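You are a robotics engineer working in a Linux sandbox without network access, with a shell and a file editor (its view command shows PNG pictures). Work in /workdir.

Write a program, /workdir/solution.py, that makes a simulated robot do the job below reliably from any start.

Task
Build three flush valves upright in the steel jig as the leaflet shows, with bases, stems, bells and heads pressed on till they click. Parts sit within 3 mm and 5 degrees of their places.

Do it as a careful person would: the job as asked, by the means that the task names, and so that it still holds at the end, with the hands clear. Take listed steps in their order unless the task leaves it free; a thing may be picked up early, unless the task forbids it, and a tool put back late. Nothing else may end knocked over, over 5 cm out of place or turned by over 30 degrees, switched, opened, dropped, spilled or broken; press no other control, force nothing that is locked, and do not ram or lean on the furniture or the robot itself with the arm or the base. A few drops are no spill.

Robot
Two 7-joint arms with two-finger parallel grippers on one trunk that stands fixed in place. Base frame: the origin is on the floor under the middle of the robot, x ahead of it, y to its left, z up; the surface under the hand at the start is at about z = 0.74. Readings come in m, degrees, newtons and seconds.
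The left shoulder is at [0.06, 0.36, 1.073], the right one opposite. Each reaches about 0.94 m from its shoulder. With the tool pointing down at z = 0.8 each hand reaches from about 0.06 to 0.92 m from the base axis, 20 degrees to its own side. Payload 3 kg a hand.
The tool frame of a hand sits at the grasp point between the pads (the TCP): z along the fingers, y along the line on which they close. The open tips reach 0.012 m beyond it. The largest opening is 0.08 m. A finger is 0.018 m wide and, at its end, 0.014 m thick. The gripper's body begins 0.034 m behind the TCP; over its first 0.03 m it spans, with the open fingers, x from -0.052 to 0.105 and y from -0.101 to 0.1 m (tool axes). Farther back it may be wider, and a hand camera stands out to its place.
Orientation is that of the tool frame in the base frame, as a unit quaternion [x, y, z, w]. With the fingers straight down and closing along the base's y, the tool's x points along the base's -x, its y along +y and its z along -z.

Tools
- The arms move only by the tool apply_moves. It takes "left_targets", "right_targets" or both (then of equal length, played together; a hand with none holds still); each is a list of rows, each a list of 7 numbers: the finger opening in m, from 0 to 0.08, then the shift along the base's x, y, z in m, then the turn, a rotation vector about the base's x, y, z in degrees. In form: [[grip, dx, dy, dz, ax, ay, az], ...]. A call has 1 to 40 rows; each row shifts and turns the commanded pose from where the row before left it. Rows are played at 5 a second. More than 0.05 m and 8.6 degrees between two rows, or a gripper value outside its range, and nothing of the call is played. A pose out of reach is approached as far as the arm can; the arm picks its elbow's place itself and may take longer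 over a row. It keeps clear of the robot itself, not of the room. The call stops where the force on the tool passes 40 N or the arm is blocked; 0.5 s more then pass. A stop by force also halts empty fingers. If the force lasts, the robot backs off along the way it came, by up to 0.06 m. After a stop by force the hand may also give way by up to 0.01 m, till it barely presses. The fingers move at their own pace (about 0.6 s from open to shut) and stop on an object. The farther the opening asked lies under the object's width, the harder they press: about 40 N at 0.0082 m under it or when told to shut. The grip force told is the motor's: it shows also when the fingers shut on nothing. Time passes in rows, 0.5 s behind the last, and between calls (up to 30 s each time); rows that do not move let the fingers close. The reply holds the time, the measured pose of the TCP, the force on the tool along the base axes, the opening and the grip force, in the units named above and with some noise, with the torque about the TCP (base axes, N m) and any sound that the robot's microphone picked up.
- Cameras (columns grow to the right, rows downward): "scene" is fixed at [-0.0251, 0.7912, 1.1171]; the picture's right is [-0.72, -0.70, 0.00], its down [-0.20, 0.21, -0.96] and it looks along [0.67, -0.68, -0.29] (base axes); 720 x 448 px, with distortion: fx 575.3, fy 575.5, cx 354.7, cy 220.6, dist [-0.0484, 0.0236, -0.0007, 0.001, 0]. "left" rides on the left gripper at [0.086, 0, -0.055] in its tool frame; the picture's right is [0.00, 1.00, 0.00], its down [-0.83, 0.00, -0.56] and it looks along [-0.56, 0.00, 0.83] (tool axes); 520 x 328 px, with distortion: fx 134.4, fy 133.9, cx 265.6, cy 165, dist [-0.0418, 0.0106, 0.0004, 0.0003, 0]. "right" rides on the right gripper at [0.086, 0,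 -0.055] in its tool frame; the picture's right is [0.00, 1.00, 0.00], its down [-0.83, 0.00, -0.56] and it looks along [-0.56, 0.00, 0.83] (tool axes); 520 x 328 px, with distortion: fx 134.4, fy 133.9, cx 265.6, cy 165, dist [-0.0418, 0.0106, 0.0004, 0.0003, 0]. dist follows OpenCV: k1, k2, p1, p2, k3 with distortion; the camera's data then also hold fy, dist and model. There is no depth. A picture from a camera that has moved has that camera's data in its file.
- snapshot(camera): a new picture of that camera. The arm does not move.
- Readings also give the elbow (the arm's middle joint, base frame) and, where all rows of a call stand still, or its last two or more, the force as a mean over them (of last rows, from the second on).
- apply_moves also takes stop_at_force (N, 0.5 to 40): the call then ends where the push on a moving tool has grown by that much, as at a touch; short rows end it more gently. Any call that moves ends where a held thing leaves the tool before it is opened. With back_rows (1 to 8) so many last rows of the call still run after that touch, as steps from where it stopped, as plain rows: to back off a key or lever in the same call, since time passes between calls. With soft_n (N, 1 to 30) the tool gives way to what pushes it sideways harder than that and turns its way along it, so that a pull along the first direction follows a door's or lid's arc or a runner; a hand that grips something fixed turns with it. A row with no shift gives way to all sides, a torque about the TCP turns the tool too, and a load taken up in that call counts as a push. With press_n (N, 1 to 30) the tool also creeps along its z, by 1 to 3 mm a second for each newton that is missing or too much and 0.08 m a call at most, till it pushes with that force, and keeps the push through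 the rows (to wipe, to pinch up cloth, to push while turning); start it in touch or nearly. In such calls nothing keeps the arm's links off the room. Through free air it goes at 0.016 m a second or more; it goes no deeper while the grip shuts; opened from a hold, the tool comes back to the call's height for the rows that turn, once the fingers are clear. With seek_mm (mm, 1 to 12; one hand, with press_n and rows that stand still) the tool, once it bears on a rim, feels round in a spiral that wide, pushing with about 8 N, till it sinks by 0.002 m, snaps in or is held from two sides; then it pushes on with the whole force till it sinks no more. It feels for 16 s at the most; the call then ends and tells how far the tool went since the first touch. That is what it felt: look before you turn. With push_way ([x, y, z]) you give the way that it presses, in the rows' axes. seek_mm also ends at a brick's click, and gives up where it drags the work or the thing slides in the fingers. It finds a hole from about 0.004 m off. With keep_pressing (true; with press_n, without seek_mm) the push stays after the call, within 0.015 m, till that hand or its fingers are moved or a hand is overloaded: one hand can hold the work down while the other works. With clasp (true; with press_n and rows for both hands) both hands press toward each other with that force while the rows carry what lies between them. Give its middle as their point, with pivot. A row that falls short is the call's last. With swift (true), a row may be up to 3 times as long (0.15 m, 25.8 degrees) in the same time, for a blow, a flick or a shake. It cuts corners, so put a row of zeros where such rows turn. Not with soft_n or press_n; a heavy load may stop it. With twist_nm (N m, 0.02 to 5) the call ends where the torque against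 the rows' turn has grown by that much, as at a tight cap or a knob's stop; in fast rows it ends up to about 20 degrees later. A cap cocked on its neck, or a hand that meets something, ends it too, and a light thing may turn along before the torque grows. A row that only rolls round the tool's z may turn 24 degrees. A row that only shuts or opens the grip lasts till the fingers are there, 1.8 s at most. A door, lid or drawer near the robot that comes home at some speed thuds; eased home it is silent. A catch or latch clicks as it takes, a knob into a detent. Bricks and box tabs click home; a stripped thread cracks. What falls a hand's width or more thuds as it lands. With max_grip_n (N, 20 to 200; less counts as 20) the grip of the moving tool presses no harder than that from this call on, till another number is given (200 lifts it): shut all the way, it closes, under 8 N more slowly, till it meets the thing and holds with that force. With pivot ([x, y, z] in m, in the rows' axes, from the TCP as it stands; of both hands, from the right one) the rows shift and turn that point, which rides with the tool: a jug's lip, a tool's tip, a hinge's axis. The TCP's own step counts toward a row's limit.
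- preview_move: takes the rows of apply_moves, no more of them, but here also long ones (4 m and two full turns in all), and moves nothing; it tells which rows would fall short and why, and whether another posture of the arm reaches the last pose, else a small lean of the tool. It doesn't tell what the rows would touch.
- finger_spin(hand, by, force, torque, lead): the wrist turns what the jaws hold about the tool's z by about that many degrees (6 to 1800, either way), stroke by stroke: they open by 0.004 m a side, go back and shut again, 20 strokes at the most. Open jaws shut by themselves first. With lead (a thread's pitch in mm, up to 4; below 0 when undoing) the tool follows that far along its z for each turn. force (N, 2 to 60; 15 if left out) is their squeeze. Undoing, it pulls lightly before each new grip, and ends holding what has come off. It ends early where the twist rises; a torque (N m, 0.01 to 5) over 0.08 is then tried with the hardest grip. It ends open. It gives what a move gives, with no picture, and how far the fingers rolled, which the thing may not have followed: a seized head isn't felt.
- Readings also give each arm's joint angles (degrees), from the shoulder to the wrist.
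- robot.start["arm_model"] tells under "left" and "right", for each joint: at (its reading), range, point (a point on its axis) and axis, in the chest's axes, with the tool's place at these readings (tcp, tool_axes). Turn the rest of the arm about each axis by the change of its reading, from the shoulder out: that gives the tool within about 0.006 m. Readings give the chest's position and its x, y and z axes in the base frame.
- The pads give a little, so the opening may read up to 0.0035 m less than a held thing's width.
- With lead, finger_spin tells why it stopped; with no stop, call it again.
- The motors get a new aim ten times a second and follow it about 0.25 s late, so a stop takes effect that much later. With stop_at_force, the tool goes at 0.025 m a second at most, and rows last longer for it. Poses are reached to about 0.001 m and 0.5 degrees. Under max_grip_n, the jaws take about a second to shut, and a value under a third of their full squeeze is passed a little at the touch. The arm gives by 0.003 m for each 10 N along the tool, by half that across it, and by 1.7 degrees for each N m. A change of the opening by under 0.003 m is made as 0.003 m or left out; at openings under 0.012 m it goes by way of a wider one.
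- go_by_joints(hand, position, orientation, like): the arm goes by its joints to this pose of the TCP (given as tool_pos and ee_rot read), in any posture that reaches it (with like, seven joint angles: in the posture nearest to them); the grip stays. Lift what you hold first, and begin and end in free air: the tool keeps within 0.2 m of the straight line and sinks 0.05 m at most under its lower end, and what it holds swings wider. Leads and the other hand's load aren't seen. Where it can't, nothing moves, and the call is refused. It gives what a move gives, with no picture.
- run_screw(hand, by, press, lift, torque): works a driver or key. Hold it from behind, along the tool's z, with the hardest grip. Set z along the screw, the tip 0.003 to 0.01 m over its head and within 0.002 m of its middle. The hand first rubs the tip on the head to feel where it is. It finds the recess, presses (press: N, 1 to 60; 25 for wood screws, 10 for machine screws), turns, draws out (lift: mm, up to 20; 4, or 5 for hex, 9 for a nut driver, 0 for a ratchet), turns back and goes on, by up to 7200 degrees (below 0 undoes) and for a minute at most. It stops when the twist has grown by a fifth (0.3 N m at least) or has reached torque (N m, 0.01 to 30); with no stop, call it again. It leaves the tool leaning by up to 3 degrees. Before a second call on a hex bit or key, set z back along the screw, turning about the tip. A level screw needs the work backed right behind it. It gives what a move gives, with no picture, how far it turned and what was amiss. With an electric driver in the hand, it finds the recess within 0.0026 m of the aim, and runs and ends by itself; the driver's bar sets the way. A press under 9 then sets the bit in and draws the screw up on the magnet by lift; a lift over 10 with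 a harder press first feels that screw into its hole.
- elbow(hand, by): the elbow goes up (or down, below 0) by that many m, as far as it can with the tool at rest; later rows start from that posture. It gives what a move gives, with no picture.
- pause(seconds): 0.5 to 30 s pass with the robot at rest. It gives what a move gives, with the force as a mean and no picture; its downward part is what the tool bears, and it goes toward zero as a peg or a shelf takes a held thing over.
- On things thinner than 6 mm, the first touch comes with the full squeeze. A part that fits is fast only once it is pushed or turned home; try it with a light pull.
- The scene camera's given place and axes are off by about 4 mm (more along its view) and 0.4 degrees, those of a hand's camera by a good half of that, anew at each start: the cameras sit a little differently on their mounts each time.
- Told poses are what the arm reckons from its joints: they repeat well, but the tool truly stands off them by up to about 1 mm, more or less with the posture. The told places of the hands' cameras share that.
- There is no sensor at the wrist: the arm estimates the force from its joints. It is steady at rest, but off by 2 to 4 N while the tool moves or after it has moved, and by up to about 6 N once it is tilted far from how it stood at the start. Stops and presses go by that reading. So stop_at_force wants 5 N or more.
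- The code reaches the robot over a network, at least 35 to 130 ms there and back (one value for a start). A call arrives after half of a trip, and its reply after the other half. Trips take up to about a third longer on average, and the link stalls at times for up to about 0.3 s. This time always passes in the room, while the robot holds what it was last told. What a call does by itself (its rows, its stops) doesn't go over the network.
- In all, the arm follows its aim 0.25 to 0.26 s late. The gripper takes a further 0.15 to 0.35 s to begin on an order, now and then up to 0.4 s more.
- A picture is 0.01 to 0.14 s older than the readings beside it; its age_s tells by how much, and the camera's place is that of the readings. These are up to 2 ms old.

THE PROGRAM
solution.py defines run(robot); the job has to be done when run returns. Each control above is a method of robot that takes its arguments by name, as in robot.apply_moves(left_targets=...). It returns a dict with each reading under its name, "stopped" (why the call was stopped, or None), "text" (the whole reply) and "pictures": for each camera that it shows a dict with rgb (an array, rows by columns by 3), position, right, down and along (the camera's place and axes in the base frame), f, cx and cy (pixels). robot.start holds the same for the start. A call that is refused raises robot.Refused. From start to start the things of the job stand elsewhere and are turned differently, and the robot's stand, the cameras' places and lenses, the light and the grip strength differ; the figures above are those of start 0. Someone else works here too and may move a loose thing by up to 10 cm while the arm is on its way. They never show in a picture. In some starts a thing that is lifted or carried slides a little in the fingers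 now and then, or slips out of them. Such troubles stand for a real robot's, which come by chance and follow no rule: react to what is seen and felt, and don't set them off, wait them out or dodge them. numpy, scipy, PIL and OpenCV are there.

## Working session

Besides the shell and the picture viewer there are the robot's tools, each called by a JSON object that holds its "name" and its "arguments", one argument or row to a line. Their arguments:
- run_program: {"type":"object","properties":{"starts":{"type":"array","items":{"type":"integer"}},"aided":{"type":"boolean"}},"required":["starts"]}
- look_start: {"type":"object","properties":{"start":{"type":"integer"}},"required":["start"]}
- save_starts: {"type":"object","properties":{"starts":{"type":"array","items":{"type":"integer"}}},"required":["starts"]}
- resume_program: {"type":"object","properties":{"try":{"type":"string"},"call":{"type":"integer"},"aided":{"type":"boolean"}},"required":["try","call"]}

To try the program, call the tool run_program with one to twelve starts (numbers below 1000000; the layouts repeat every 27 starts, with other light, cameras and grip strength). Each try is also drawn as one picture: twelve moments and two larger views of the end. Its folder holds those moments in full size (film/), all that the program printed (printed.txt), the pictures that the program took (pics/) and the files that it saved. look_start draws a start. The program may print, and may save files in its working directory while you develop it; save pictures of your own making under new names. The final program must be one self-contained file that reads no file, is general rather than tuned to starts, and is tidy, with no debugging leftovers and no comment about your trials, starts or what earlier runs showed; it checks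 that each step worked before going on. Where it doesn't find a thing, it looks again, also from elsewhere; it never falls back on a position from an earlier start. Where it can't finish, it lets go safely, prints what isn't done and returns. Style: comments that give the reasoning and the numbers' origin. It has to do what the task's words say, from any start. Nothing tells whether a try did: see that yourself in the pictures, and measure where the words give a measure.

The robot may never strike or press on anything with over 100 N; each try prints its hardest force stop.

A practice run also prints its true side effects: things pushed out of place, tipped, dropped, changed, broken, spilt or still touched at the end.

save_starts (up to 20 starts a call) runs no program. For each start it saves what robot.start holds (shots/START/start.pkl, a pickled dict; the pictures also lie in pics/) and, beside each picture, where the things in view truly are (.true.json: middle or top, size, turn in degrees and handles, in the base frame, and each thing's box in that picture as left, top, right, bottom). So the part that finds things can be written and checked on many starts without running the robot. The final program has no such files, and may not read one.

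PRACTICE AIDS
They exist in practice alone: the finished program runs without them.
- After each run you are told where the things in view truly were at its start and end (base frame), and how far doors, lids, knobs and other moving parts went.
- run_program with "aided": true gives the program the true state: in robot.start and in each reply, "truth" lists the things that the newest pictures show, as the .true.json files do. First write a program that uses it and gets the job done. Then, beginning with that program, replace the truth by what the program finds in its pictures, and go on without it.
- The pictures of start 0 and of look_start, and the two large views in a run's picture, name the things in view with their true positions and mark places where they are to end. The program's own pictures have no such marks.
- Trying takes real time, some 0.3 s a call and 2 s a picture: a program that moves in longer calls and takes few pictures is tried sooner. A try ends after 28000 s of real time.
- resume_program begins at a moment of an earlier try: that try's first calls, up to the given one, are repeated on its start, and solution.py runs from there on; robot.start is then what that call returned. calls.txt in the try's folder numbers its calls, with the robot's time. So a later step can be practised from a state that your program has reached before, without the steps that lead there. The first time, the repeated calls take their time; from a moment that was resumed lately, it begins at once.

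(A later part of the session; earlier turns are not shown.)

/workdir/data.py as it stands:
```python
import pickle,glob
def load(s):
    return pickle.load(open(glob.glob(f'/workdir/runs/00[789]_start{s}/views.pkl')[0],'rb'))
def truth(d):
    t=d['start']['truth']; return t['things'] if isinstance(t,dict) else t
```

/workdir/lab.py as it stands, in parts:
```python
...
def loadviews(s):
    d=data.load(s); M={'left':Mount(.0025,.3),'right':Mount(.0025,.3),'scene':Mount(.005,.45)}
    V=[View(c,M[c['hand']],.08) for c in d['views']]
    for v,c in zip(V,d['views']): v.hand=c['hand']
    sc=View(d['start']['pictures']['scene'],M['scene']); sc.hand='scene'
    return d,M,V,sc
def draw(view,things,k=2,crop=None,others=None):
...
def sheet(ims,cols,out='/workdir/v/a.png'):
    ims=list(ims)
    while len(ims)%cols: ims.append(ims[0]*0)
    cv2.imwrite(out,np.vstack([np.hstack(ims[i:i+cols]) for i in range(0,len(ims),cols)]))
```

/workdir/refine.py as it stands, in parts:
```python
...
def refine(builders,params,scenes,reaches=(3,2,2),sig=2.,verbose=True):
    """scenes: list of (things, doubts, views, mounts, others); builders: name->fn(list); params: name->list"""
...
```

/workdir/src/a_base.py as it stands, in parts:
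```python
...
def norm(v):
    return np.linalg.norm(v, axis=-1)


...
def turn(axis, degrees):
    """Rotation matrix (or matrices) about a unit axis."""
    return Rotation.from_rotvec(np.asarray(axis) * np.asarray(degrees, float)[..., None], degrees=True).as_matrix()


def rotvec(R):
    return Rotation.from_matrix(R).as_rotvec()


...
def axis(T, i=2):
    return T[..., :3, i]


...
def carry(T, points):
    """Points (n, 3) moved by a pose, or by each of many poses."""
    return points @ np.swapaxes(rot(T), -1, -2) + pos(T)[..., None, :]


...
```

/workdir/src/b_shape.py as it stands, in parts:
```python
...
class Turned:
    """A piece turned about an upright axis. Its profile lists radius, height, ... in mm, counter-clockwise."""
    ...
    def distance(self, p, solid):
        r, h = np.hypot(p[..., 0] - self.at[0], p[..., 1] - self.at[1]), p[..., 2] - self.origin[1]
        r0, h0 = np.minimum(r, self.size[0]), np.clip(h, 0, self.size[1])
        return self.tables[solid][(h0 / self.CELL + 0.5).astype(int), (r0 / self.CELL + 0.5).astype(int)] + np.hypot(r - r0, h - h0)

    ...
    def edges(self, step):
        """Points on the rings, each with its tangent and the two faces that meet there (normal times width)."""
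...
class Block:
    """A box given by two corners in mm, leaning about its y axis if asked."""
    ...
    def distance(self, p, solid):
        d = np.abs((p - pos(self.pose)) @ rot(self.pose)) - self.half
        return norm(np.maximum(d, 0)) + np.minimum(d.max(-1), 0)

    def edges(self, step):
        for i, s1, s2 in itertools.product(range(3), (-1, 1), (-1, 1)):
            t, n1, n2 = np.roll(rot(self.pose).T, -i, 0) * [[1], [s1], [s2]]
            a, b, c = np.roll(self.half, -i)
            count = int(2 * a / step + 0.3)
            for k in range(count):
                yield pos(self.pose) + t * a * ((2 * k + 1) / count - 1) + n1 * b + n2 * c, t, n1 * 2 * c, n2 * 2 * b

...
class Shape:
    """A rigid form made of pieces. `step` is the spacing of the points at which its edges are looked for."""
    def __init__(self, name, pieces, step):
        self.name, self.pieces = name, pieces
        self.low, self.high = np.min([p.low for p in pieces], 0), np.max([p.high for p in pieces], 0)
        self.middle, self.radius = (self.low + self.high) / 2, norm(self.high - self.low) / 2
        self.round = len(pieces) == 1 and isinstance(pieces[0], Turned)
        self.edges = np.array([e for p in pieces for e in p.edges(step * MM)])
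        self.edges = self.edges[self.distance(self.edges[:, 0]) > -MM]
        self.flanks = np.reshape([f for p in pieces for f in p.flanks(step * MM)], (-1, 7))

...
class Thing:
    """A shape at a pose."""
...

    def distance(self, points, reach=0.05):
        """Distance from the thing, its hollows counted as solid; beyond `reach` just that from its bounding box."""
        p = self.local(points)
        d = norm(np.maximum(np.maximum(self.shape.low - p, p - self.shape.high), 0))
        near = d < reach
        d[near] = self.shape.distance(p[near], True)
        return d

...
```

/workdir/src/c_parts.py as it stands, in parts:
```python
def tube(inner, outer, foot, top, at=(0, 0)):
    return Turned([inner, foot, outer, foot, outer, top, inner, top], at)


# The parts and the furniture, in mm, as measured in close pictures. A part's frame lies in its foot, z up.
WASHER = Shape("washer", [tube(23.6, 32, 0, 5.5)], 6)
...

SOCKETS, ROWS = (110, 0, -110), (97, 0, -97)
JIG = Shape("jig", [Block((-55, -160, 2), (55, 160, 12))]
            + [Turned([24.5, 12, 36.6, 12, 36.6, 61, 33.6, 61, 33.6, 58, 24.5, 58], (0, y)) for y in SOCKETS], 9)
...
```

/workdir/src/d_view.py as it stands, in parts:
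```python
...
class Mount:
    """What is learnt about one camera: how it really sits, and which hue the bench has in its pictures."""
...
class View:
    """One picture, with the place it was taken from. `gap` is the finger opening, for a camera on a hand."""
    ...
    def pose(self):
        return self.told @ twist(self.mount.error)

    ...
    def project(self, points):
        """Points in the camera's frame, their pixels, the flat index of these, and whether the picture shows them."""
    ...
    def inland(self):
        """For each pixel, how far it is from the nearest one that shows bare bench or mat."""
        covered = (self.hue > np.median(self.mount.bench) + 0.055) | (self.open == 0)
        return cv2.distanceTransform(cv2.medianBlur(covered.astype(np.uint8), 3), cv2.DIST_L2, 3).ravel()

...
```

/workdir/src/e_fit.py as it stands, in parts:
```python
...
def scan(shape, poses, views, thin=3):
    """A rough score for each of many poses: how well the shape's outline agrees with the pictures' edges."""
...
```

View /workdir/v/a.png

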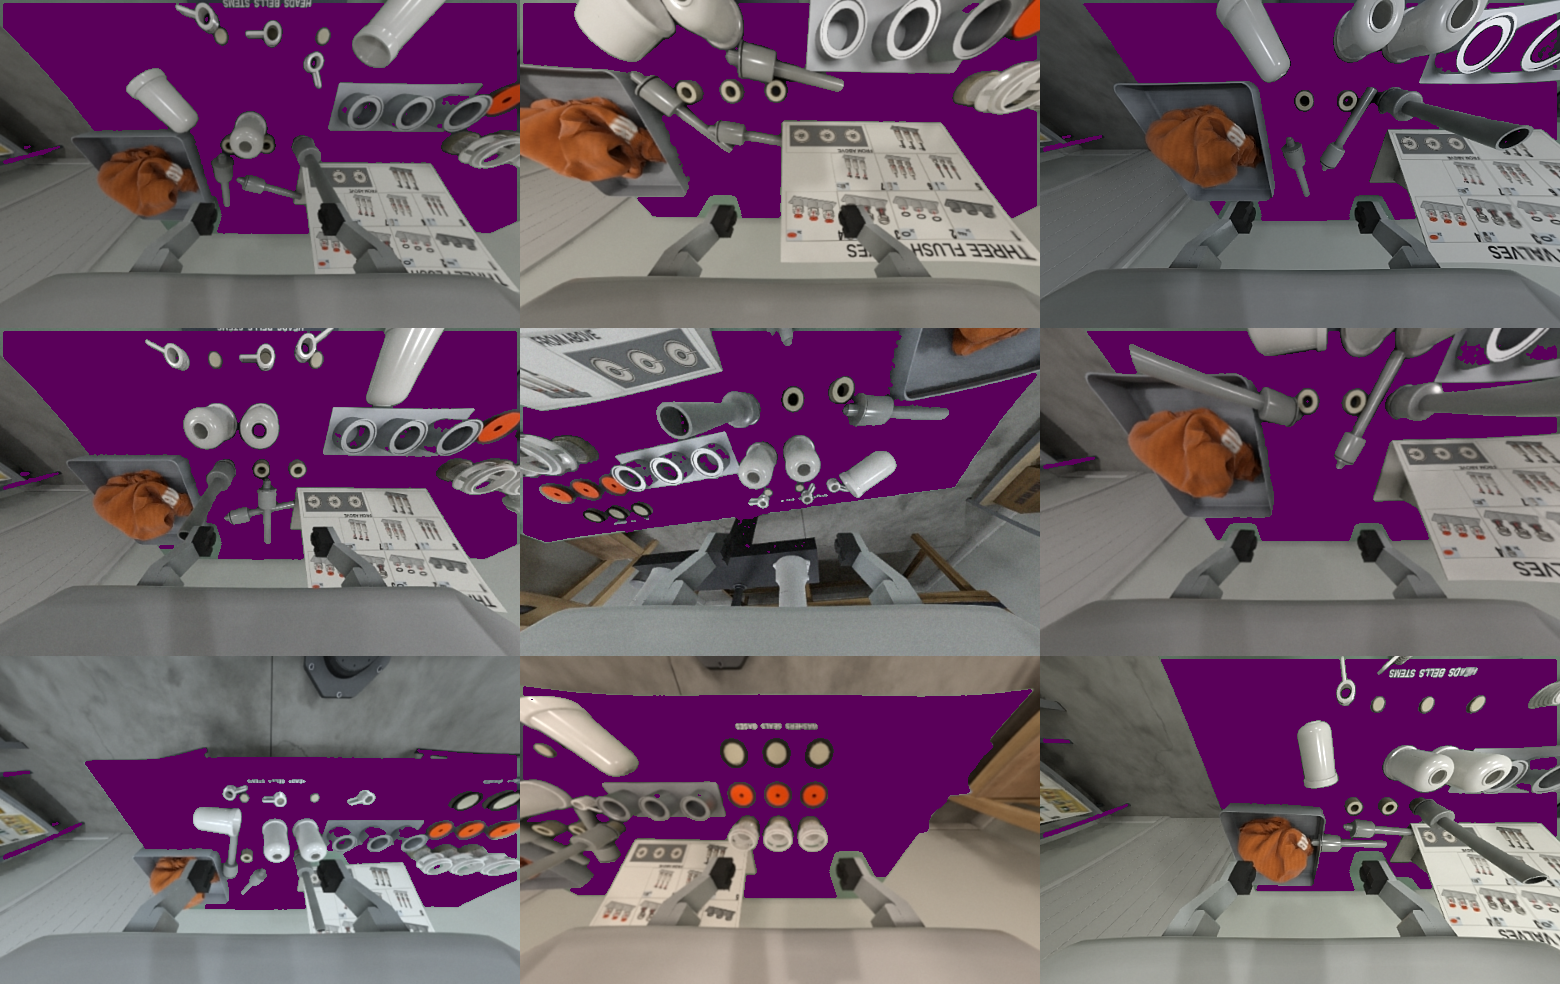

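```bash
cd /workdir && python - <<'E'
s=open('src/c_parts.py').read()
a=s.index('# The parts and'); b=s.index('SOCKETS, ROWS')
s=s[:a]+'''class Kind(Shape):
    """A kind of part. `core` lists balls (x, y, z, radius in mm) inside its outline, `rests` the ways it can lie
    (tilt and spin in degrees, and mm between its lowest point and the bench)."""

    def __init__(self, name, pieces, step, core, rests):
        super().__init__(name, pieces, step)
        self.core = np.array(core) * MM
        self.rests = []
        for tilt, spin, lift in rests:
            R = turn(Y, tilt) @ turn(Z, spin)
            height = TABLE + lift * MM - (self.edges[:, 0] @ R.T)[:, 2].min()
            self.rests.append(pose([*-(R @ self.core[0, :3])[:2], height], R))


def ring(radius, height, size):
    return [(0, 0, height, -radius)] + [(*turn(Z, a)[:2, 0] * radius, height, size) for a in range(0, 360, 60)]


# The parts and the furniture, in mm, as measured in close pictures. A part's frame lies in its foot, z up.
WASHER = Kind("washer", [tube(23.6, 32, 0, 5.5)], 6, ring(28, 3, 2), [(0, 0, 3), (0, 0, 16)])
SEAL = Kind("seal", [Turned([6, 0, 27, 0, 29.3, 3.5, 5.4, 3.5])], 6, ring(17, 2, 8), [(0, 0, 3), (0, 0, 18)])
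BASE = Kind("base", [Turned([18.5, 0, 23, 0, 23, 51, 39, 51, 39, 55, 18.5, 55]),
                     Turned([31, 72, 39, 72, 39, 76, 33.3, 76, 33.3, 83, 31, 83])], 7,
            [(0, 0, 30, 17), (0, 0, 14, 10)] + ring(29, 54, 6)[1:] + ring(34, 76, 3)[1:], [(0, 0, 4), (180, 0, 3), (90, 0, 3), (73, 0, 3)])
STEM = Kind("stem", [Turned([0, 0, 5.3, 0, 5.3, 4, 10, 4, 10, 25, 29.5, 25, 29.5, 28, 27, 30, 27, 88, 12, 88, 12, 238, 10, 238, 10, 100, 0, 100])], 6,
            [(0, 0, 57, 24), (0, 0, 222, 8), (0, 0, 140, 10), (0, 0, 180, 10), (0, 0, 105, 10), (0, 0, 14, 7)],
            [(0, 0, 6)] + [(tilt, 0, lift) for tilt in range(70, 111, 4) for lift in (2, 12)])
BELL = Kind("bell", [Turned([35, 0, 39, 0, 39, 12, 34.5, 12, 33.3, 95, 32, 103, 28.5, 110, 23, 115, 16, 118, 13, 118, 13, 114, 24, 111, 31, 100, 32, 10])], 6,
            [(0, 0, 58, 28), (0, 0, 30, 27), (0, 0, 88, 26)], [(0, 0, 4), (10, 0, 4), (180, 0, 3), (93, 0, 3), (83, 0, 3), (103, 0, 3)])
HEAD = Kind("head", [Turned([12.3, 0, 15.5, 0, 15.5, 29, 10, 29, 10, 27.5, 12.3, 27.5]),
                     Block((15, -2.5, 2), (48.5, 2.5, 6.5)), Block((15, -2.5, 23), (48.5, 2.5, 27.5)),
                     Block((44, -2.5, 6.5), (48.5, 2.5, 23))], 4,
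            [(0, 0, 14, 2), (46, 0, 14, 2), (30, 0, 25, 2), (30, 0, 4, 2), (-13, 0, 14, 3), (0, 13, 14, 3), (0, -13, 14, 3)],
            [(4, 0, 4), (18, 0, 3), (-12, 0, 4), (176, 0, 4), (90, 70, 3), (90, -70, 3)])
KINDS = (WASHER, BASE, SEAL, STEM, BELL, HEAD)

'''+s[b:]
open('src/c_parts.py','w').write(s)
E
cat > src/f_find.py <<'E'
# ---------------------------------------------------------------- finding things

def grid(centre, half, step):
    """Points of a level grid about a centre."""
    x, y = np.meshgrid(*[np.arange(-h, h + step / 2, step) for h in np.broadcast_to(half, 2)])
    return np.column_stack([x.ravel(), y.ravel(), 0 * x.ravel()]) + [centre[0], centre[1], 0]


def nearest(views, point, count):
    """The views that show a point in the most detail."""
    shown = [view for view in views if view.project(point[None])[3][0]]
    return sorted(shown, key=lambda view: norm(view.eye - point) / view.focal[0])[:count]


def find_furniture(shape, centre, half, yaws, views, known=()):
    """The best place for something that stands flat on the bench, within `half` of the centre."""
    poses = pose(grid(centre, half, 0.008)[:, None] + TABLE * Z, turn(Z, yaws)).reshape(-1, 4, 4)
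    best = poses[np.argsort(-scan(shape, poses, views))[:40]]
    tries = []
    while len(best) and len(tries) < 3:
        tries.append(Thing(shape, best[0]))
        fit(tries[-1:], views, known, (8, 6, 4, 2), STANDING)
        best = best[norm(pos(best) - pos(best[0])) > 0.02]
    return max(tries, key=lambda thing: thing.support)


def room(points, views, known):
    """How large a ball fits at each point without covering bare bench in two pictures or cutting a known thing."""
    radii = np.sort([view.room(points) for view in views], 0)[1]
    radii[np.isinf(radii)] = -1
    for thing in known:
        radii = np.minimum(radii, thing.distance(points, 0.03, False) + 2 * MM)
    return radii


def possible_poses(kind, spots, views, known):
    """The resting poses at these spots whose core lies inside the outlines in all pictures."""
    found = []
    for rest in kind.rests:
        core = carry(rest, kind.core[:, :3])
        first = spots[room(spots + core[0], views, known) >= kind.core[0, 3] - 4 * MM] if kind.core[0, 3] > 0 else spots
        reach = norm(core[:, :2]).max() if not kind.round or abs(rest[2, 2]) < 0.999 else 0
        yaws = np.linspace(0, 360, int(2 * np.pi * reach / 0.012) + 1, endpoint=False)
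        turns = turn(Z, yaws)
        i, k = np.divmod(np.arange(len(first) * len(yaws)), len(yaws))
        for ball, radius in zip(core[1:], kind.core[1:, 3]):
            keep = room(first[i] + (turns @ ball)[k], views, known) >= max(radius - 5 * MM, 0.1 * MM)
            i, k = i[keep], k[keep]
        found.append(pose(first[i], turns[k]) @ rest)
    return np.concatenate(found)


def overlap(a, b):
    """Whether two things claim the same place."""
    points = carry(a.pose, a.shape.edges[::3, 0])
    return np.mean(b.distance(points) < 0) > 0.15 or norm(a.middle - b.middle) < 0.012


def find_parts(kind, count, spots, views, known):
    """Up to `count` parts of a kind near these spots."""
    poses = possible_poses(kind, spots, views, known)
    if not len(poses):
        return []
    n0 = len(poses)
    poses = poses[np.argsort(-scan(kind, poses, views, 7))[:1500]]
    poses = poses[np.argsort(-scan(kind, poses, views, 2))]
    marks = kind.core[:2, :3] if kind is HEAD else np.array([[0, 0, kind.low[2]], [0, 0, kind.high[2]]])
    tries, found = [], []
    while len(poses) and len(tries) < 4 * count + 4:
        thing = Thing(kind, poses[0])
        fit([thing], nearest(views, thing.middle, 8), known + found, (8, 6, 4, 3, 2))
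        for T in (poses[0], thing.pose):
            poses = poses[(norm(carry(poses, marks) - carry(T, marks)).max(1) > 0.4 * kind.radius) | (dot(axis(poses), axis(T)) < 0)]
        tries.append(thing)
        found = []
        for thing in sorted(tries, key=lambda thing: -thing.support):
            if thing.support > 0.3 and not any(overlap(thing, other) for other in found):
                found.append(thing)
    find_parts.info = n0, [round(t.support, 2) for t in tries]
    return found[:count]
E
python - <<'E'
s=open('/workdir/src/b_shape.py').read()
s=s.replace('def distance(self, points, reach=0.05):','def distance(self, points, reach=0.05, solid=True):').replace('d[near] = self.shape.distance(p[near], True)','d[near] = self.shape.distance(p[near], solid)')
open('/workdir/src/b_shape.py','w').write(s)
E
cat > t8.py <<'E'
from lab import *
# jig from the start pictures alone
for s in range(30):
    st=pickle.load(open(f'shots/{s}/start.pkl','rb')); M={'left':Mount(.0025,.3),'right':Mount(.0025,.3),'scene':Mount(.005,.45)}
    V=[View(p,M[k],None if k=='scene' else .08) for k,p in st['pictures'].items()]
    t=time.time(); jig=find_furniture(JIG,(.64,-.04),(.16,.16),[0],V)
    print(s,np.round(pos(jig.pose)[:2]-data.load(s%27)['J'][:2],3),round(jig.support,2),jig.seen,round(np.degrees(rotvec(rot(jig.pose))[2]),1),round(time.time()-t,1),end=' | ')
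E
python t8.py
```

```text
0 [ 0.002 -0.004] 0.5 666 0.0 0.4 | 1 [0.001 0.002] 0.43 678 0.6 0.4 | 2 [ 0.001 -0.001] 0.42 610 0.8 0.4 | 3 [0.002 0.004] 0.54 692 0.3 0.4 | 4 [ 0.002 -0.006] 0.48 675 0.1 0.4 | 5 [-0.     0.003] 0.51 629 -0.0 0.4 | 6 [-0.001 -0.011] 0.47 631 0.3 0.4 | 7 [-0.001  0.002] 0.56 597 0.6 0.4 | 8 [-0.002 -0.001] 0.55 665 -0.3 0.4 | 9 [-0.001 -0.01 ] 0.58 648 -0.1 0.4 | 10 [ 0.    -0.003] 0.45 640 0.0 0.4 | 11 [-0.003  0.006] 0.38 707 0.1 0.4 | 12 [ 0.003 -0.003] 0.46 640 0.0 0.4 | 13 [-0.001 -0.003] 0.35 630 -0.7 0.4 | 14 [ 0.009 -0.006] 0.4 631 0.0 0.4 | 15 [-0.003  0.   ] 0.5 623 -0.0 0.4 | 16 [ 0.004 -0.   ] 0.41 664 0.2 0.4 | 17 [ 0.003 -0.011] 0.5 638 0.3 0.4 | 18 [-0.001  0.001] 0.43 625 0.2 0.4 | 19 [-0.002  0.001] 0.44 627 0.1 0.4 | 20 [ 0.003 -0.001] 0.47 617 0.3 0.3 | 21 [0.003 0.003] 0.48 664 0.1 0.4 | 22 [-0.001 -0.003] 0.4 644 -0.7 0.3 | 23 [-0.001  0.002] 0.49 585 -0.0 0.3 | 24 [-0.002 -0.001] 0.63 601 0.2 0.3 | 25 [ 0.001 -0.   ] 0.39 672 0.2 0.3 | 26 [-0.009 -0.009] 0.49 632 -0.1 0.3 | 27 [-0.002  0.005] 0.56 699 0.1 0.3 | 28 [ 0.001 -0.002] 0.45 675 -0.1 0.3 | 29 [-0.001  0.002] 0.48 666 0.1 0.3 | 
```

```bash
cd /workdir && cat >> lab.py <<'E'
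def alltruth(d):
    out=[]
    for t in [d['start']['truth']]+[c['truth'] for c in d['views']]:
        t=t['things'] if isinstance(t,dict) else t
        for x in t:
            if not any(x['name']==y['name'] and norm(np.subtract(x['centre'],y['centre']))<.008 for y in out): out.append(x)
    return out
def furnish(d,M,V):
    jig=find_furniture(JIG,d['J'],.02,[0],[V[3],V[14],V[25],V[26]])
    fit([jig],V[14:21]+V[25:],doubt=STANDING,mounts=[M['left'],M['right']],reaches=(6,4,3,2,2));J=pos(jig.pose)
    R,L=V[:16],V[21:27];K=[jig]
    for sh,at,vs in((LEFT_MAT,(-.016,.32,0),L[:4]),(RIGHT_MAT,(-.018,-.32,0),[V[i] for i in(1,4,11,12)]),(LEAFLET,(.165,0,0),[V[i] for i in(3,7,10,13,23,25)]),(TRAY,(.222,-.66,0),[V[i] for i in(5,6,8,9,10,11)])):
        K.append(find_furniture(sh,J+at,.04,[-4,0,4],vs,K))
    return J,K,R,L
E
cat > t9.py <<'E'
from lab import *
for s in map(int,sys.argv[1:]):
    d,M,V,sc=loadviews(s); t0=time.time(); J,K,R,L=furnish(d,M,V); tr=alltruth(d); print('==',s,np.round(J[:2],3),[round(k.support,2) for k in K],round(time.time()-t0,1))
    for kind,vs,spots in [(k,R,grid(J+[.1,-.35,0],(.36,.42),.008 if k is not HEAD else .006)) for k in (BELL,STEM,HEAD)]+[(k,L,grid(J+[.05,.35,0],(.3,.25),.006)) for k in (BASE,SEAL,WASHER)]:
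        t0=time.time(); f=find_parts(kind,3,spots,vs,K); K+=f
        T=[x for x in tr if kind.name in x['name']]
        er=[min(norm(t.middle-x['centre']) for x in T)*1e3 if T else -1 for t in f]
        bad=len(f)<3 or max(er)>4
        print('  ','BAD' if bad else '   ',kind.name,len(T),np.round(er,1),[round(t.support,2) for t in f],(find_parts.info[0],sorted(find_parts.info[1])[::-1][3:6]),round(time.time()-t0,1))
    pickle.dump(dict(J=J,things=[(k.shape.name,k.pose) for k in K],err={k:m.error for k,m in M.items()}),open(f'v/w{s}.pkl','wb'))
E
python t9.py 0 3 20
```

```text
== 0 [0.591 0.012] [np.float64(0.66), np.float64(0.37), np.float64(0.5), np.float64(0.55), np.float64(0.44)] 1.7
   BAD bell 2 [149.    2.4   1.9] [np.float64(0.74), np.float64(0.64), np.float64(0.62)] (58899, [np.float64(0.34), np.float64(0.34), np.float64(0.32)]) 6.7
       stem 3 [1.9 3.  2. ] [np.float64(0.67), np.float64(0.62), np.float64(0.58)] (1379308, [np.float64(0.41), np.float64(0.37), np.float64(0.33)]) 116.5
   BAD head 2 [  1.6 209.8   0.9] [np.float64(0.72), np.float64(0.69), np.float64(0.69)] (522410, [np.float64(0.66), np.float64(0.38), np.float64(0.32)]) 39.0
   BAD base 3 [251.5 141.2 170. ] [np.float64(0.57), np.float64(0.41), np.float64(0.38)] (33577, [np.float64(0.41), np.float64(0.39), np.float64(0.38)]) 2.4
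       seal 3 [1.7 0.6 2.2] [np.float64(0.81), np.float64(0.81), np.float64(0.8)] (1078, [np.float64(0.47), np.float64(0.32), np.float64(0.31)]) 0.5
       washer 3 [1.7 2.8 2.1] [np.float64(0.78), np.float64(0.76), np.float64(0.76)] (998, [np.float64(0.5), np.float64(0.43), np.float64(0.41)]) 0.7
== 3 [ 0.59 -0.09] [np.float64(0.69), np.float64(0.41), np.float64(0.55), np.float64(0.69), np.float64(0.44)] 1.8
   BAD bell 2 [153.9   0.9   2.2] [np.float64(0.78), np.float64(0.74), np.float64(0.7)] (59374, [np.float64(0.35), np.float64(0.3), np.float64(0.3)]) 7.1
   BAD stem 3 [  0.8   1.  310. ] [np.float64(0.7), np.float64(0.69), np.float64(0.39)] (1412643, [np.float64(0.37), np.float64(0.36), np.float64(0.31)]) 117.0
   BAD head 2 [  0.5 143.4 347.7] [np.float64(0.81), np.float64(0.76), np.float64(0.49)] (510989, [np.float64(0.49), np.float64(0.43), np.float64(0.37)]) 40.1
   BAD base 3 [146.9 252.5  32.3] [np.float64(0.42), np.float64(0.38), np.float64(0.35)] (31652, [np.float64(0.35), np.float64(0.35), np.float64(0.33)]) 2.6
       seal 3 [0.7 0.7 1.1] [np.float64(0.87), np.float64(0.84), np.float64(0.84)] (1012, [np.float64(0.4), np.float64(0.36), np.float64(0.31)]) 0.6
       washer 3 [1.4 2.  1. ] [np.float64(0.84), np.float64(0.83), np.float64(0.81)] (967, [np.float64(0.54), np.float64(0.43), np.float64(0.41)]) 0.7
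== 20 [ 0.591 -0.14 ] [np.float64(0.65), np.float64(0.36), np.float64(0.57), np.float64(0.7), np.float64(0.41)] 1.9
   BAD bell 2 [189.2   0.7   2.9] [np.float64(0.78), np.float64(0.76), np.float64(0.71)] (60779, [np.float64(0.51), np.float64(0.37), np.float64(0.32)]) 7.7
       stem 3 [1.9 2.5 1.6] [np.float64(0.77), np.float64(0.69), np.float64(0.65)] (1420827, [np.float64(0.43), np.float64(0.37), np.float64(0.29)]) 118.6
   BAD head 2 [  1.3   1.7 118.8] [np.float64(0.81), np.float64(0.81), np.float64(0.78)] (540825, [np.float64(0.72), np.float64(0.72), np.float64(0.68)]) 41.9
   BAD base 3 [172.8  32.5 267.2] [np.float64(0.44), np.float64(0.35), np.float64(0.34)] (33913, [np.float64(0.34), np.float64(0.34), np.float64(0.32)]) 2.5
       seal 3 [0.9 1.2 1.3] [np.float64(0.84), np.float64(0.83), np.float64(0.79)] (1039, [np.float64(0.4), np.float64(0.39), np.float64(0.36)]) 0.5
       washer 3 [1.6 1.4 1.6] [np.float64(0.81), np.float64(0.77), np.float64(0.76)] (984, [np.float64(0.46), np.float64(0.45), np.float64(0.42)]) 0.7
```

```bash
cd /workdir && cat > t7.py <<'E'
from lab import *
c=pickle.load(open('runs/022_start0/c.pkl','rb')); print(type(c), len(c), c[0].keys() if isinstance(c,list) else c.keys())
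ims=[]
for s in (1,5,26):
    d,M,V,sc=loadviews(s); tr=[x for x in alltruth(d) if 'base' in x['name']]; print(tr)
    x=tr[-1] if s==26 else tr[1]
    if s==26: x=max(tr,key=lambda x:x['tilt'])
    for v in (sc,V[22],V[23],V[24]):
        u=v.project(np.array([x['centre']]))[1][0]; w=int(.065*v.focal[0]/norm(v.eye-x['centre'])*1.3)
        ims.append(cv2.resize(cv2.getRectSubPix(v.rgb[:,:,::-1].copy(),(2*w,2*w),tuple(map(float,u))),(380,380),interpolation=cv2.INTER_CUBIC))
sheet(ims,4)
E
python t7.py
```

```text
Traceback (most recent call last):
  File "/workdir/t7.py", line 2, in <module>
    c=pickle.load(open('runs/022_start0/c.pkl','rb')); print(type(c), len(c), c[0].keys() if isinstance(c,list) else c.keys())
                                                                              ^^^^^^^^^
AttributeError: 'tuple' object has no attribute 'keys'
```

View /workdir/v/a.png

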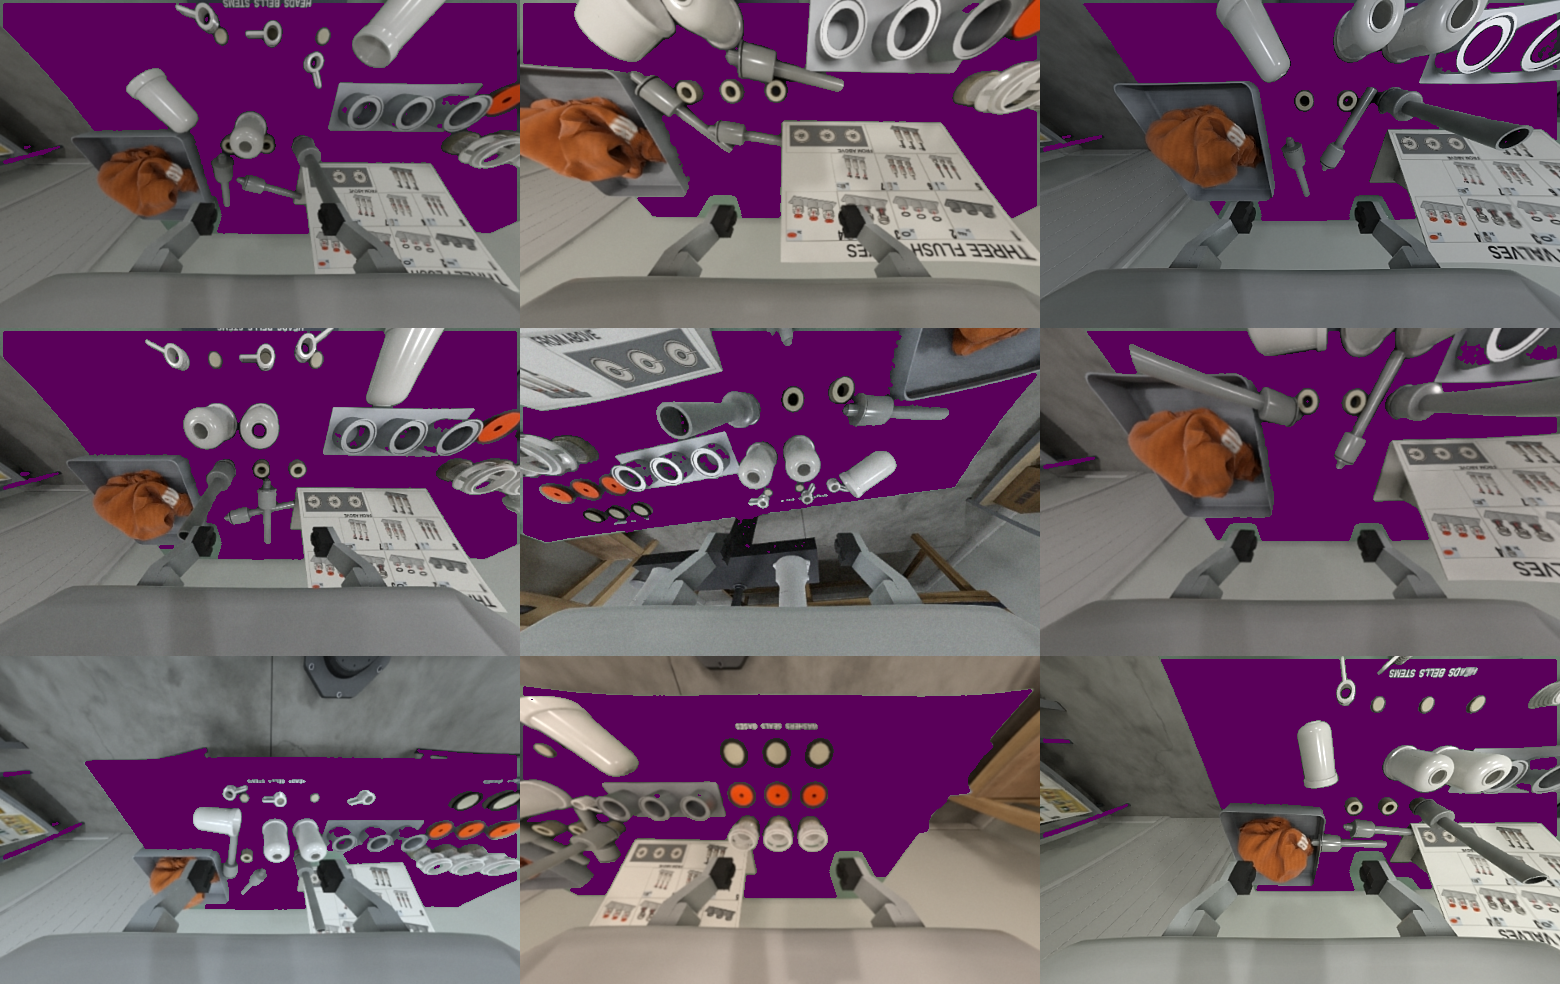

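```bash
cd /workdir && sed -i '2s/.*/c=pickle.load(open("runs\/022_start0\/c.pkl","rb")); print([(type(x),len(x)) for x in c])/' t7.py && python t7.py && echo ok
```

```text
[(<class 'tuple'>, 4), (<class 'tuple'>, 4), (<class 'tuple'>, 4), (<class 'tuple'>, 4), (<class 'tuple'>, 4), (<class 'tuple'>, 4), (<class 'tuple'>, 4), (<class 'tuple'>, 4), (<class 'tuple'>, 4), (<class 'tuple'>, 4)]
[{'name': 'outlet base', 'centre': [0.675, 0.377, 0.787], 'size': [0.078, 0.078, 0.083], 'yaw': -90.0, 'tilt': 0, 'foot_top_z': [0.746, 0.829]}, {'name': 'outlet base', 'centre': [0.675, 0.28, 0.787], 'size': [0.078, 0.078, 0.083], 'yaw': -65.0, 'tilt': 0, 'foot_top_z': [0.746, 0.829]}, {'name': 'outlet base', 'centre': [0.675, 0.183, 0.787], 'size': [0.078, 0.078, 0.083], 'yaw': -40.0, 'tilt': 0, 'foot_top_z': [0.746, 0.829]}]
[{'name': 'outlet base', 'centre': [0.775, 0.427, 0.787], 'size': [0.078, 0.078, 0.083], 'yaw': -90.0, 'tilt': 0, 'foot_top_z': [0.746, 0.829]}, {'name': 'outlet base', 'centre': [0.775, 0.33, 0.787], 'size': [0.078, 0.078, 0.083], 'yaw': -65.0, 'tilt': 0, 'foot_top_z': [0.746, 0.829]}, {'name': 'outlet base', 'centre': [0.775, 0.233, 0.787], 'size': [0.078, 0.078, 0.083], 'yaw': -40.0, 'tilt': 0, 'foot_top_z': [0.746, 0.829]}]
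[{'name': 'outlet base', 'centre': [0.864, 0.497, 0.774], 'size': [0.078, 0.078, 0.083], 'yaw': -70.0, 'tilt': 72, 'foot_top_z': [0.71, 0.838]}, {'name': 'outlet base', 'centre': [0.784, 0.336, 0.787], 'size': [0.078, 0.078, 0.083], 'yaw': -66.0, 'tilt': 0, 'foot_top_z': [0.746, 0.829]}, {'name': 'outlet base', 'centre': [0.782, 0.239, 0.787], 'size': [0.078, 0.078, 0.083], 'yaw': -41.0, 'tilt': 0, 'foot_top_z': [0.746, 0.829]}]
ok
```

View /workdir/v/a.png

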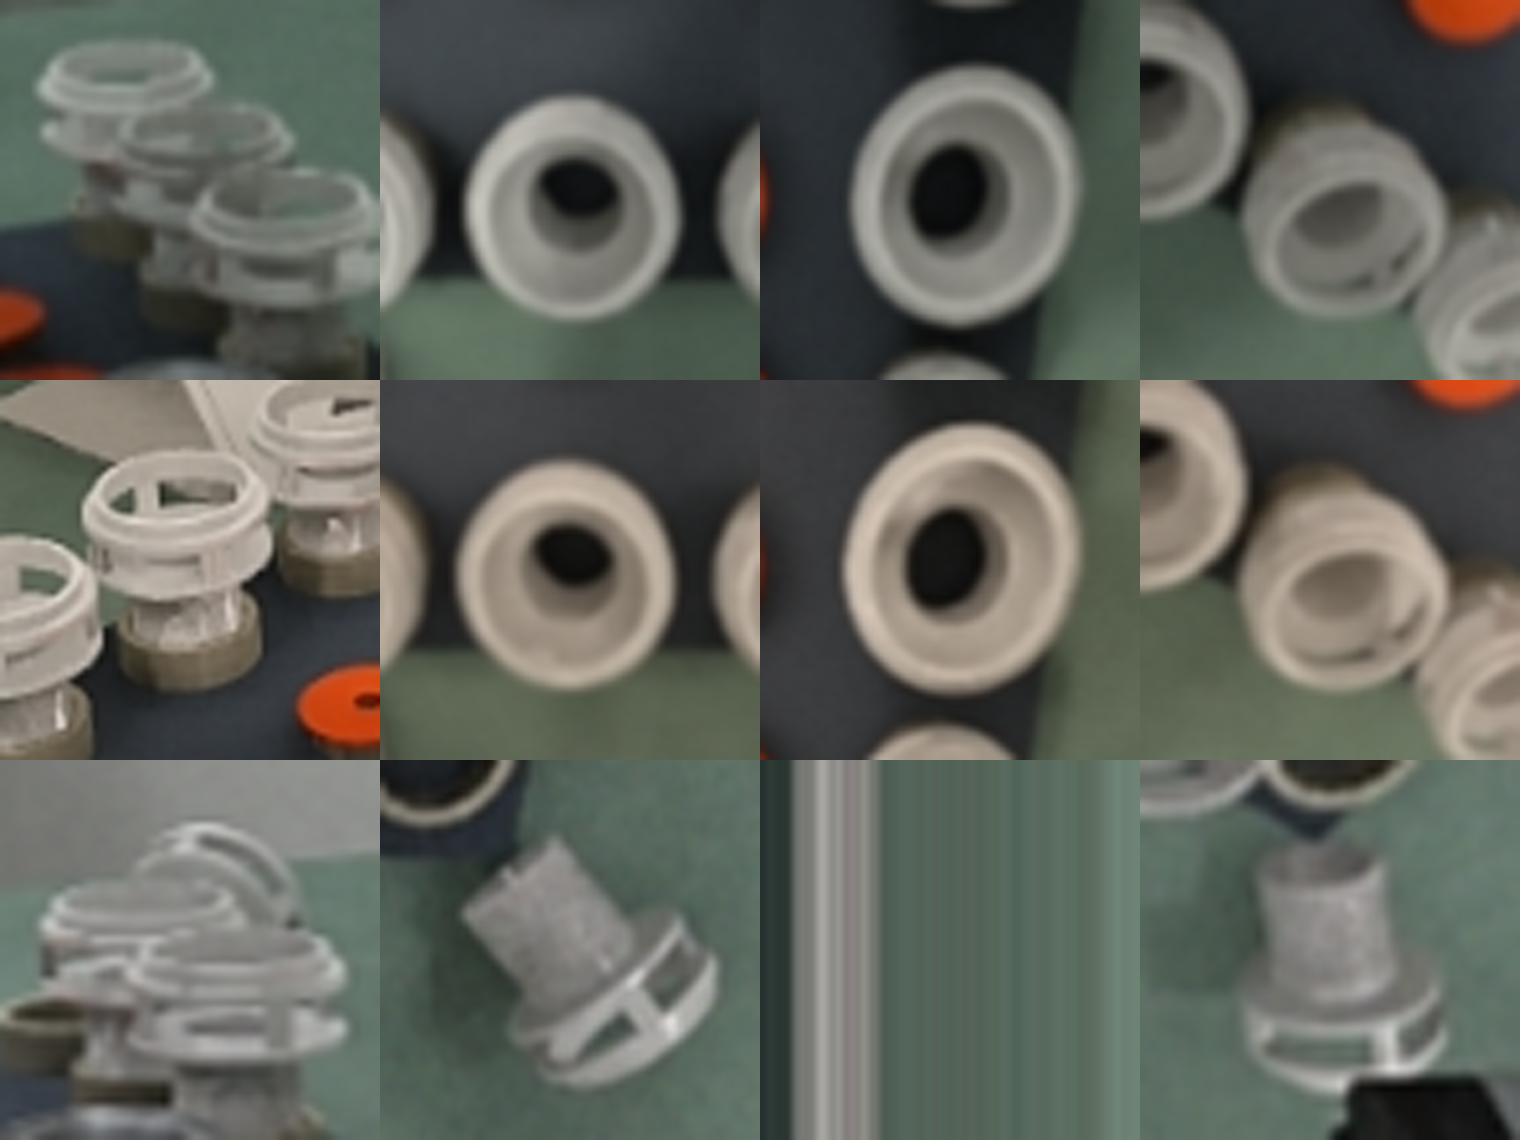

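```bash
cd /workdir && python - <<'E'
s=open('src/d_view.py').read()
a=s.index("        covered = (self.hue >"); b=s.index("    def room(")
s=s[:a]+'''        bare = cv2.medianBlur(((self.hue < np.median(self.mount.bench) + 0.055) & (self.open > 0)).astype(np.uint8), 3)
        _, labels, stats, _ = cv2.connectedComponentsWithStats(bare)
        bare[stats[labels, cv2.CC_STAT_AREA] < 300] = 0             # glimpses through a bore or a loop
        return cv2.distanceTransform(1 - bare, cv2.DIST_L2, 5).ravel()

'''+s[b:]
open('src/d_view.py','w').write(s)
s=open('src/b_shape.py').read()
s=s.replace("self.round = len(pieces) == 1 and isinstance(pieces[0], Turned)","self.round = all(isinstance(p, Turned) and not p.at.any() for p in pieces)")
open('src/b_shape.py','w').write(s)
s=open('src/c_parts.py').read()
s=s.replace("[(0, 0, 30, 17), (0, 0, 14, 10)] + ring(29, 54, 6)[1:] + ring(34, 76, 3)[1:]","[(0, 0, 34, 23), (0, 0, 12, 13), (0, 0, 56, 22)] + ring(28, 60, 9)[1::2]")
s=s.replace("[(0, 0, 57, 24), (0, 0, 222, 8), (0, 0, 140, 10), (0, 0, 180, 10), (0, 0, 105, 10), (0, 0, 14, 7)]","[(0, 0, 57, 27), (0, 0, 150, 12), (0, 0, 226, 12), (0, 0, 188, 12), (0, 0, 112, 12), (0, 0, 12, 10)]")
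s=s.replace("[(0, 0, 58, 28), (0, 0, 30, 27), (0, 0, 88, 26)]","[(0, 0, 58, 33), (0, 0, 30, 32), (0, 0, 88, 30)]")
s=s.replace("[(0, 0, 14, 2), (46, 0, 14, 2), (30, 0, 25, 2), (30, 0, 4, 2), (-13, 0, 14, 3), (0, 13, 14, 3), (0, -13, 14, 3)]","[(0, 0, 14, 14), (44, 0, 14, 3), (30, 0, 24, 3), (30, 0, 5, 3)]")
s=s.replace("return [(0, 0, height, -radius)] + [","return [").replace("ring(28, 60, 9)[1::2]","ring(28, 60, 9)[::2]")
s=s.replace("ring(28, 3, 2), [(0","ring(28, 3, 4), [(0").replace("ring(17, 2, 8), [(0","ring(14, 2, 12), [(0")
s=s.replace("self.rests.append(pose([*-(R @ self.core[0, :3])[:2], height], R))","self.rests.append(pose([*-(R @ self.core[0, :3])[:2], height], R))")
open('src/c_parts.py','w').write(s)
s=open('src/f_find.py').read()
a=s.index("def room("); b=s.index("def overlap(")
s=s[:a]+'''def misfit(points, radius, views, known):
    """How badly a ball at each point suits the outlines in the pictures; infinite where it can't be at all."""
    room = np.sort([view.room(points) for view in views], 0)[1]       # one picture may err
    bad = np.where((room > max(radius - 7 * MM, 0)) & (room < np.inf), np.minimum(np.abs(room - radius), 0.02), np.inf)
    for thing in known:
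        alive = np.flatnonzero(bad < np.inf)
        bad[alive[thing.distance(points[alive], 0.035, False) < radius - 11 * MM]] = np.inf
    return bad


def possible_poses(kind, spots, views, known):
    """Resting poses at these spots whose core lies inside the outlines in the pictures, the snuggest first."""
    found, costs = [], []
    for rest in kind.rests:
        core = carry(rest, kind.core[:, :3])
        cost = misfit(spots + core[0], kind.core[0, 3], views, known)
        first = np.argsort(cost)[:min(400, np.isfinite(cost).sum())]
        reach = 0 if kind.round and abs(rest[2, 2]) > 0.999 else norm(core[:, :2]).max()
        turns = turn(Z, np.linspace(0, 360, int(2 * np.pi * reach / 0.008) + 1, endpoint=False))
        i, k = np.repeat(first, len(turns)), np.tile(np.arange(len(turns)), len(first))
        cost = cost[i]
        for ball, radius in zip(core[1:], kind.core[1:, 3]):
            cost += misfit(spots[i] + (turns @ ball)[k], radius, views, known)
            i, k, cost = (a[cost < np.inf] for a in (i, k, cost))
        found.append(pose(spots[i], turns[k]) @ rest)
        costs.append(cost)
    return np.concatenate(found)[np.argsort(np.concatenate(costs))]


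'''+s[b:]
s=s.replace("    poses = poses[np.argsort(-scan(kind, poses, views, 7))[:1500]]","    poses = poses[np.argsort(-scan(kind, poses[:12000], views, 7))[:1500]]")
open('src/f_find.py','w').write(s)
s=open('src/c_parts.py').read()
s=s.replace("            self.rests.append(pose([*-(R @ self.core[0, :3])[:2], height], R))","            self.rests.append(pose([*-(R @ self.core[0, :3])[:2], height], R))")
open('src/c_parts.py','w').write(s)
s=open('t9.py').read()
s=s.replace("grid(J+[.1,-.35,0],(.36,.42),.008 if k is not HEAD else .006)","grid(J+[.1,-.35,0],(.34,.42),.007)").replace("grid(J+[.05,.35,0],(.3,.25),.006)","grid(J+[.06,.35,0],(.3,.25),.007)")
s=s.replace("bad=len(f)<3 or max(er)>4","bad=len(f)<3 or sorted(er)[min(len(T),3)-1]>4").replace("[round(t.support,2) for t in f]","np.round([t.support for t in f],2)").replace("sorted(find_parts.info[1])[::-1][3:6]","np.sort(find_parts.info[1])[::-1][3:6]").replace("[round(k.support,2) for k in K]","np.round([k.support for k in K],2)")
open('t9.py','w').write(s)
E
python t9.py 0 3 26
```

```text
== 0 [0.591 0.012] [0.66 0.37 0.5  0.55 0.44] 1.8
       bell 2 [148.9   2.4   1.9] [0.72 0.65 0.62] (6795, array([0.35, 0.32, 0.28])) 2.1
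       stem 3 [1.9 3.  2. ] [0.67 0.62 0.58] (174497, array([0.26, 0.26, 0.26])) 4.6
       head 2 [  1.6   0.9 209.8] [0.72 0.69 0.66] (39644, array([0.66, 0.66, 0.6 ])) 2.1
   BAD base 3 [266.4  10.7  10.9] [0.51 0.48 0.43] (5269, array([0.41, 0.39, 0.37])) 1.2
       seal 3 [1.6 0.6 2.3] [0.82 0.81 0.79] (358, array([0.4 , 0.3 , 0.28])) 0.4
   BAD washer 3 [  2.8 104.6 104.2] [0.76 0.47 0.43] (147, array([0.4 , 0.36, 0.31])) 0.5
== 3 [ 0.59 -0.09] [0.69 0.41 0.55 0.69 0.44] 1.6
       bell 2 [  0.9 154.    2.2] [0.72 0.72 0.7 ] (5542, array([0.41, 0.35, 0.33])) 2.0
       stem 3 [1.  0.9 2.8] [0.69 0.61 0.58] (171810, array([0.29, 0.29, 0.29])) 4.6
       head 2 [  0.5 143.4   0.8] [0.82 0.76 0.75] (38882, array([0.73, 0.72, 0.71])) 2.1
   BAD base 3 [2.  9.7 8.6] [0.68 0.42 0.41] (5288, array([0.41, 0.39, 0.37])) 1.2
       seal 3 [0.7 1.1 1.9] [0.87 0.84 0.81] (380, array([0.4 , 0.27, 0.26])) 0.4
   BAD washer 3 [  1.4   1.  105. ] [0.84 0.81 0.48] (145, array([0.47, 0.44, 0.34])) 0.5
== 26 [0.69 0.01] [0.71 0.49 0.6  0.73 0.44] 1.6
       bell 2 [ 0.9 97.1  2.2] [0.82 0.75 0.73] (7574, array([0.44, 0.42, 0.42])) 2.2
       stem 3 [0.3 1.7 2. ] [0.69 0.67 0.6 ] (185133, array([0.33, 0.31, 0.29])) 4.6
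       head 2 [  0.4   0.6 166.9] [0.84 0.8  0.79] (40438, array([0.75, 0.72, 0.71])) 2.1
   BAD base 3 [ 1.9  0.7 10.2] [0.63 0.59 0.38] (4040, array([0.38, 0.35, 0.33])) 1.1
   BAD seal 3 [  1.4   1.3 179.4] [0.92 0.91 0.34] (360, array([0.32, 0.31, 0.28])) 0.4
   BAD washer 3 [  1.3 210.7  11.4] [0.82 0.59 0.49] (142, array([0.45, 0.44, 0.4 ])) 0.5
```

```bash
cd /workdir && python - <<'E'
s=open('src/f_find.py').read()
s=s.replace('''        first = np.argsort(cost)[:min(400, np.isfinite(cost).sum())]
        reach = 0 if kind.round and abs(rest[2, 2]) > 0.999 else norm(core[:, :2]).max()
''','''        reach = 0 if kind.round and abs(rest[2, 2]) > 0.999 else norm(core[:, :2]).max()
        first = np.argsort(cost)[:min(400 if reach else len(spots), np.isfinite(cost).sum())]
''')
open('src/f_find.py','w').write(s)
E
cat >> lab.py <<'E'
SHAPES={k.name:k for k in (*KINDS,JIG,LEFT_MAT,RIGHT_MAT,LEAFLET,TRAY)}
def loadworld(s,M=None):
    w=pickle.load(open(f'/workdir/v/w{s}.pkl','rb'))
    if M:
        for k in M: M[k].error=w['err'][k]
    return w['J'],[Thing(SHAPES[n],T) for n,T in w['things']]
E
cat > t10.py <<'E'
from refine import *
B={'base':lambda p:Shape('base',[Turned([p[0],0,p[1],0,p[1],p[2],p[3],p[2],p[3],p[4],p[0],p[4]]),Turned([p[5],p[6],p[7],p[6],p[7],p[8],p[9],p[8],p[9],p[10],p[5],p[10]])],7)}
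P={'base':[18.5,23,51,39,55,31,72,39,76,33.3,83]}
scenes=[]
for s in (0,1,2,5,7,11,26):
    d,M,V,sc=loadviews(s); J,K,R,L=furnish(d,M,V)
    fit([K[0]],[sc]+V[25:27],doubt=STANDING,mounts=[M['scene']],reaches=(10,8,6,4,3,2,2))
    th=[Thing(BASE,pose([*x['centre'][:2],.746])) for x in alltruth(d) if 'base' in x['name'] and x['tilt']==0]
    scenes.append((th,[STANDING*[.02,.02,1,1,1,1]]*len(th),L[:4]+[sc],[M['scene']],K))
refine(B,P,scenes,[4]*4+[3]*4+[2]*4,sig=2)
ims=[]
for th,_,V,M,K in scenes[3:4]+scenes[-1:]+scenes[:1]:
    ims+=[draw(v,th,4,(th[1].middle,190),th+K) for v in (V[-1],V[1],V[2],V[3])]
sheet(ims,4)
E
python t10.py
```

```text
base 0.678 18.6 23.4 52.3 39.8 54.2 30.8 73.2 39.4 75.1 34.1 84.6
base 0.685 18.6 23.4 51.9 39.7 54.0 30.7 73.5 39.4 75.0 34.3 84.3
base 0.675 18.7 23.4 51.6 39.7 53.8 30.6 74.4 39.4 74.8 34.5 83.9
```

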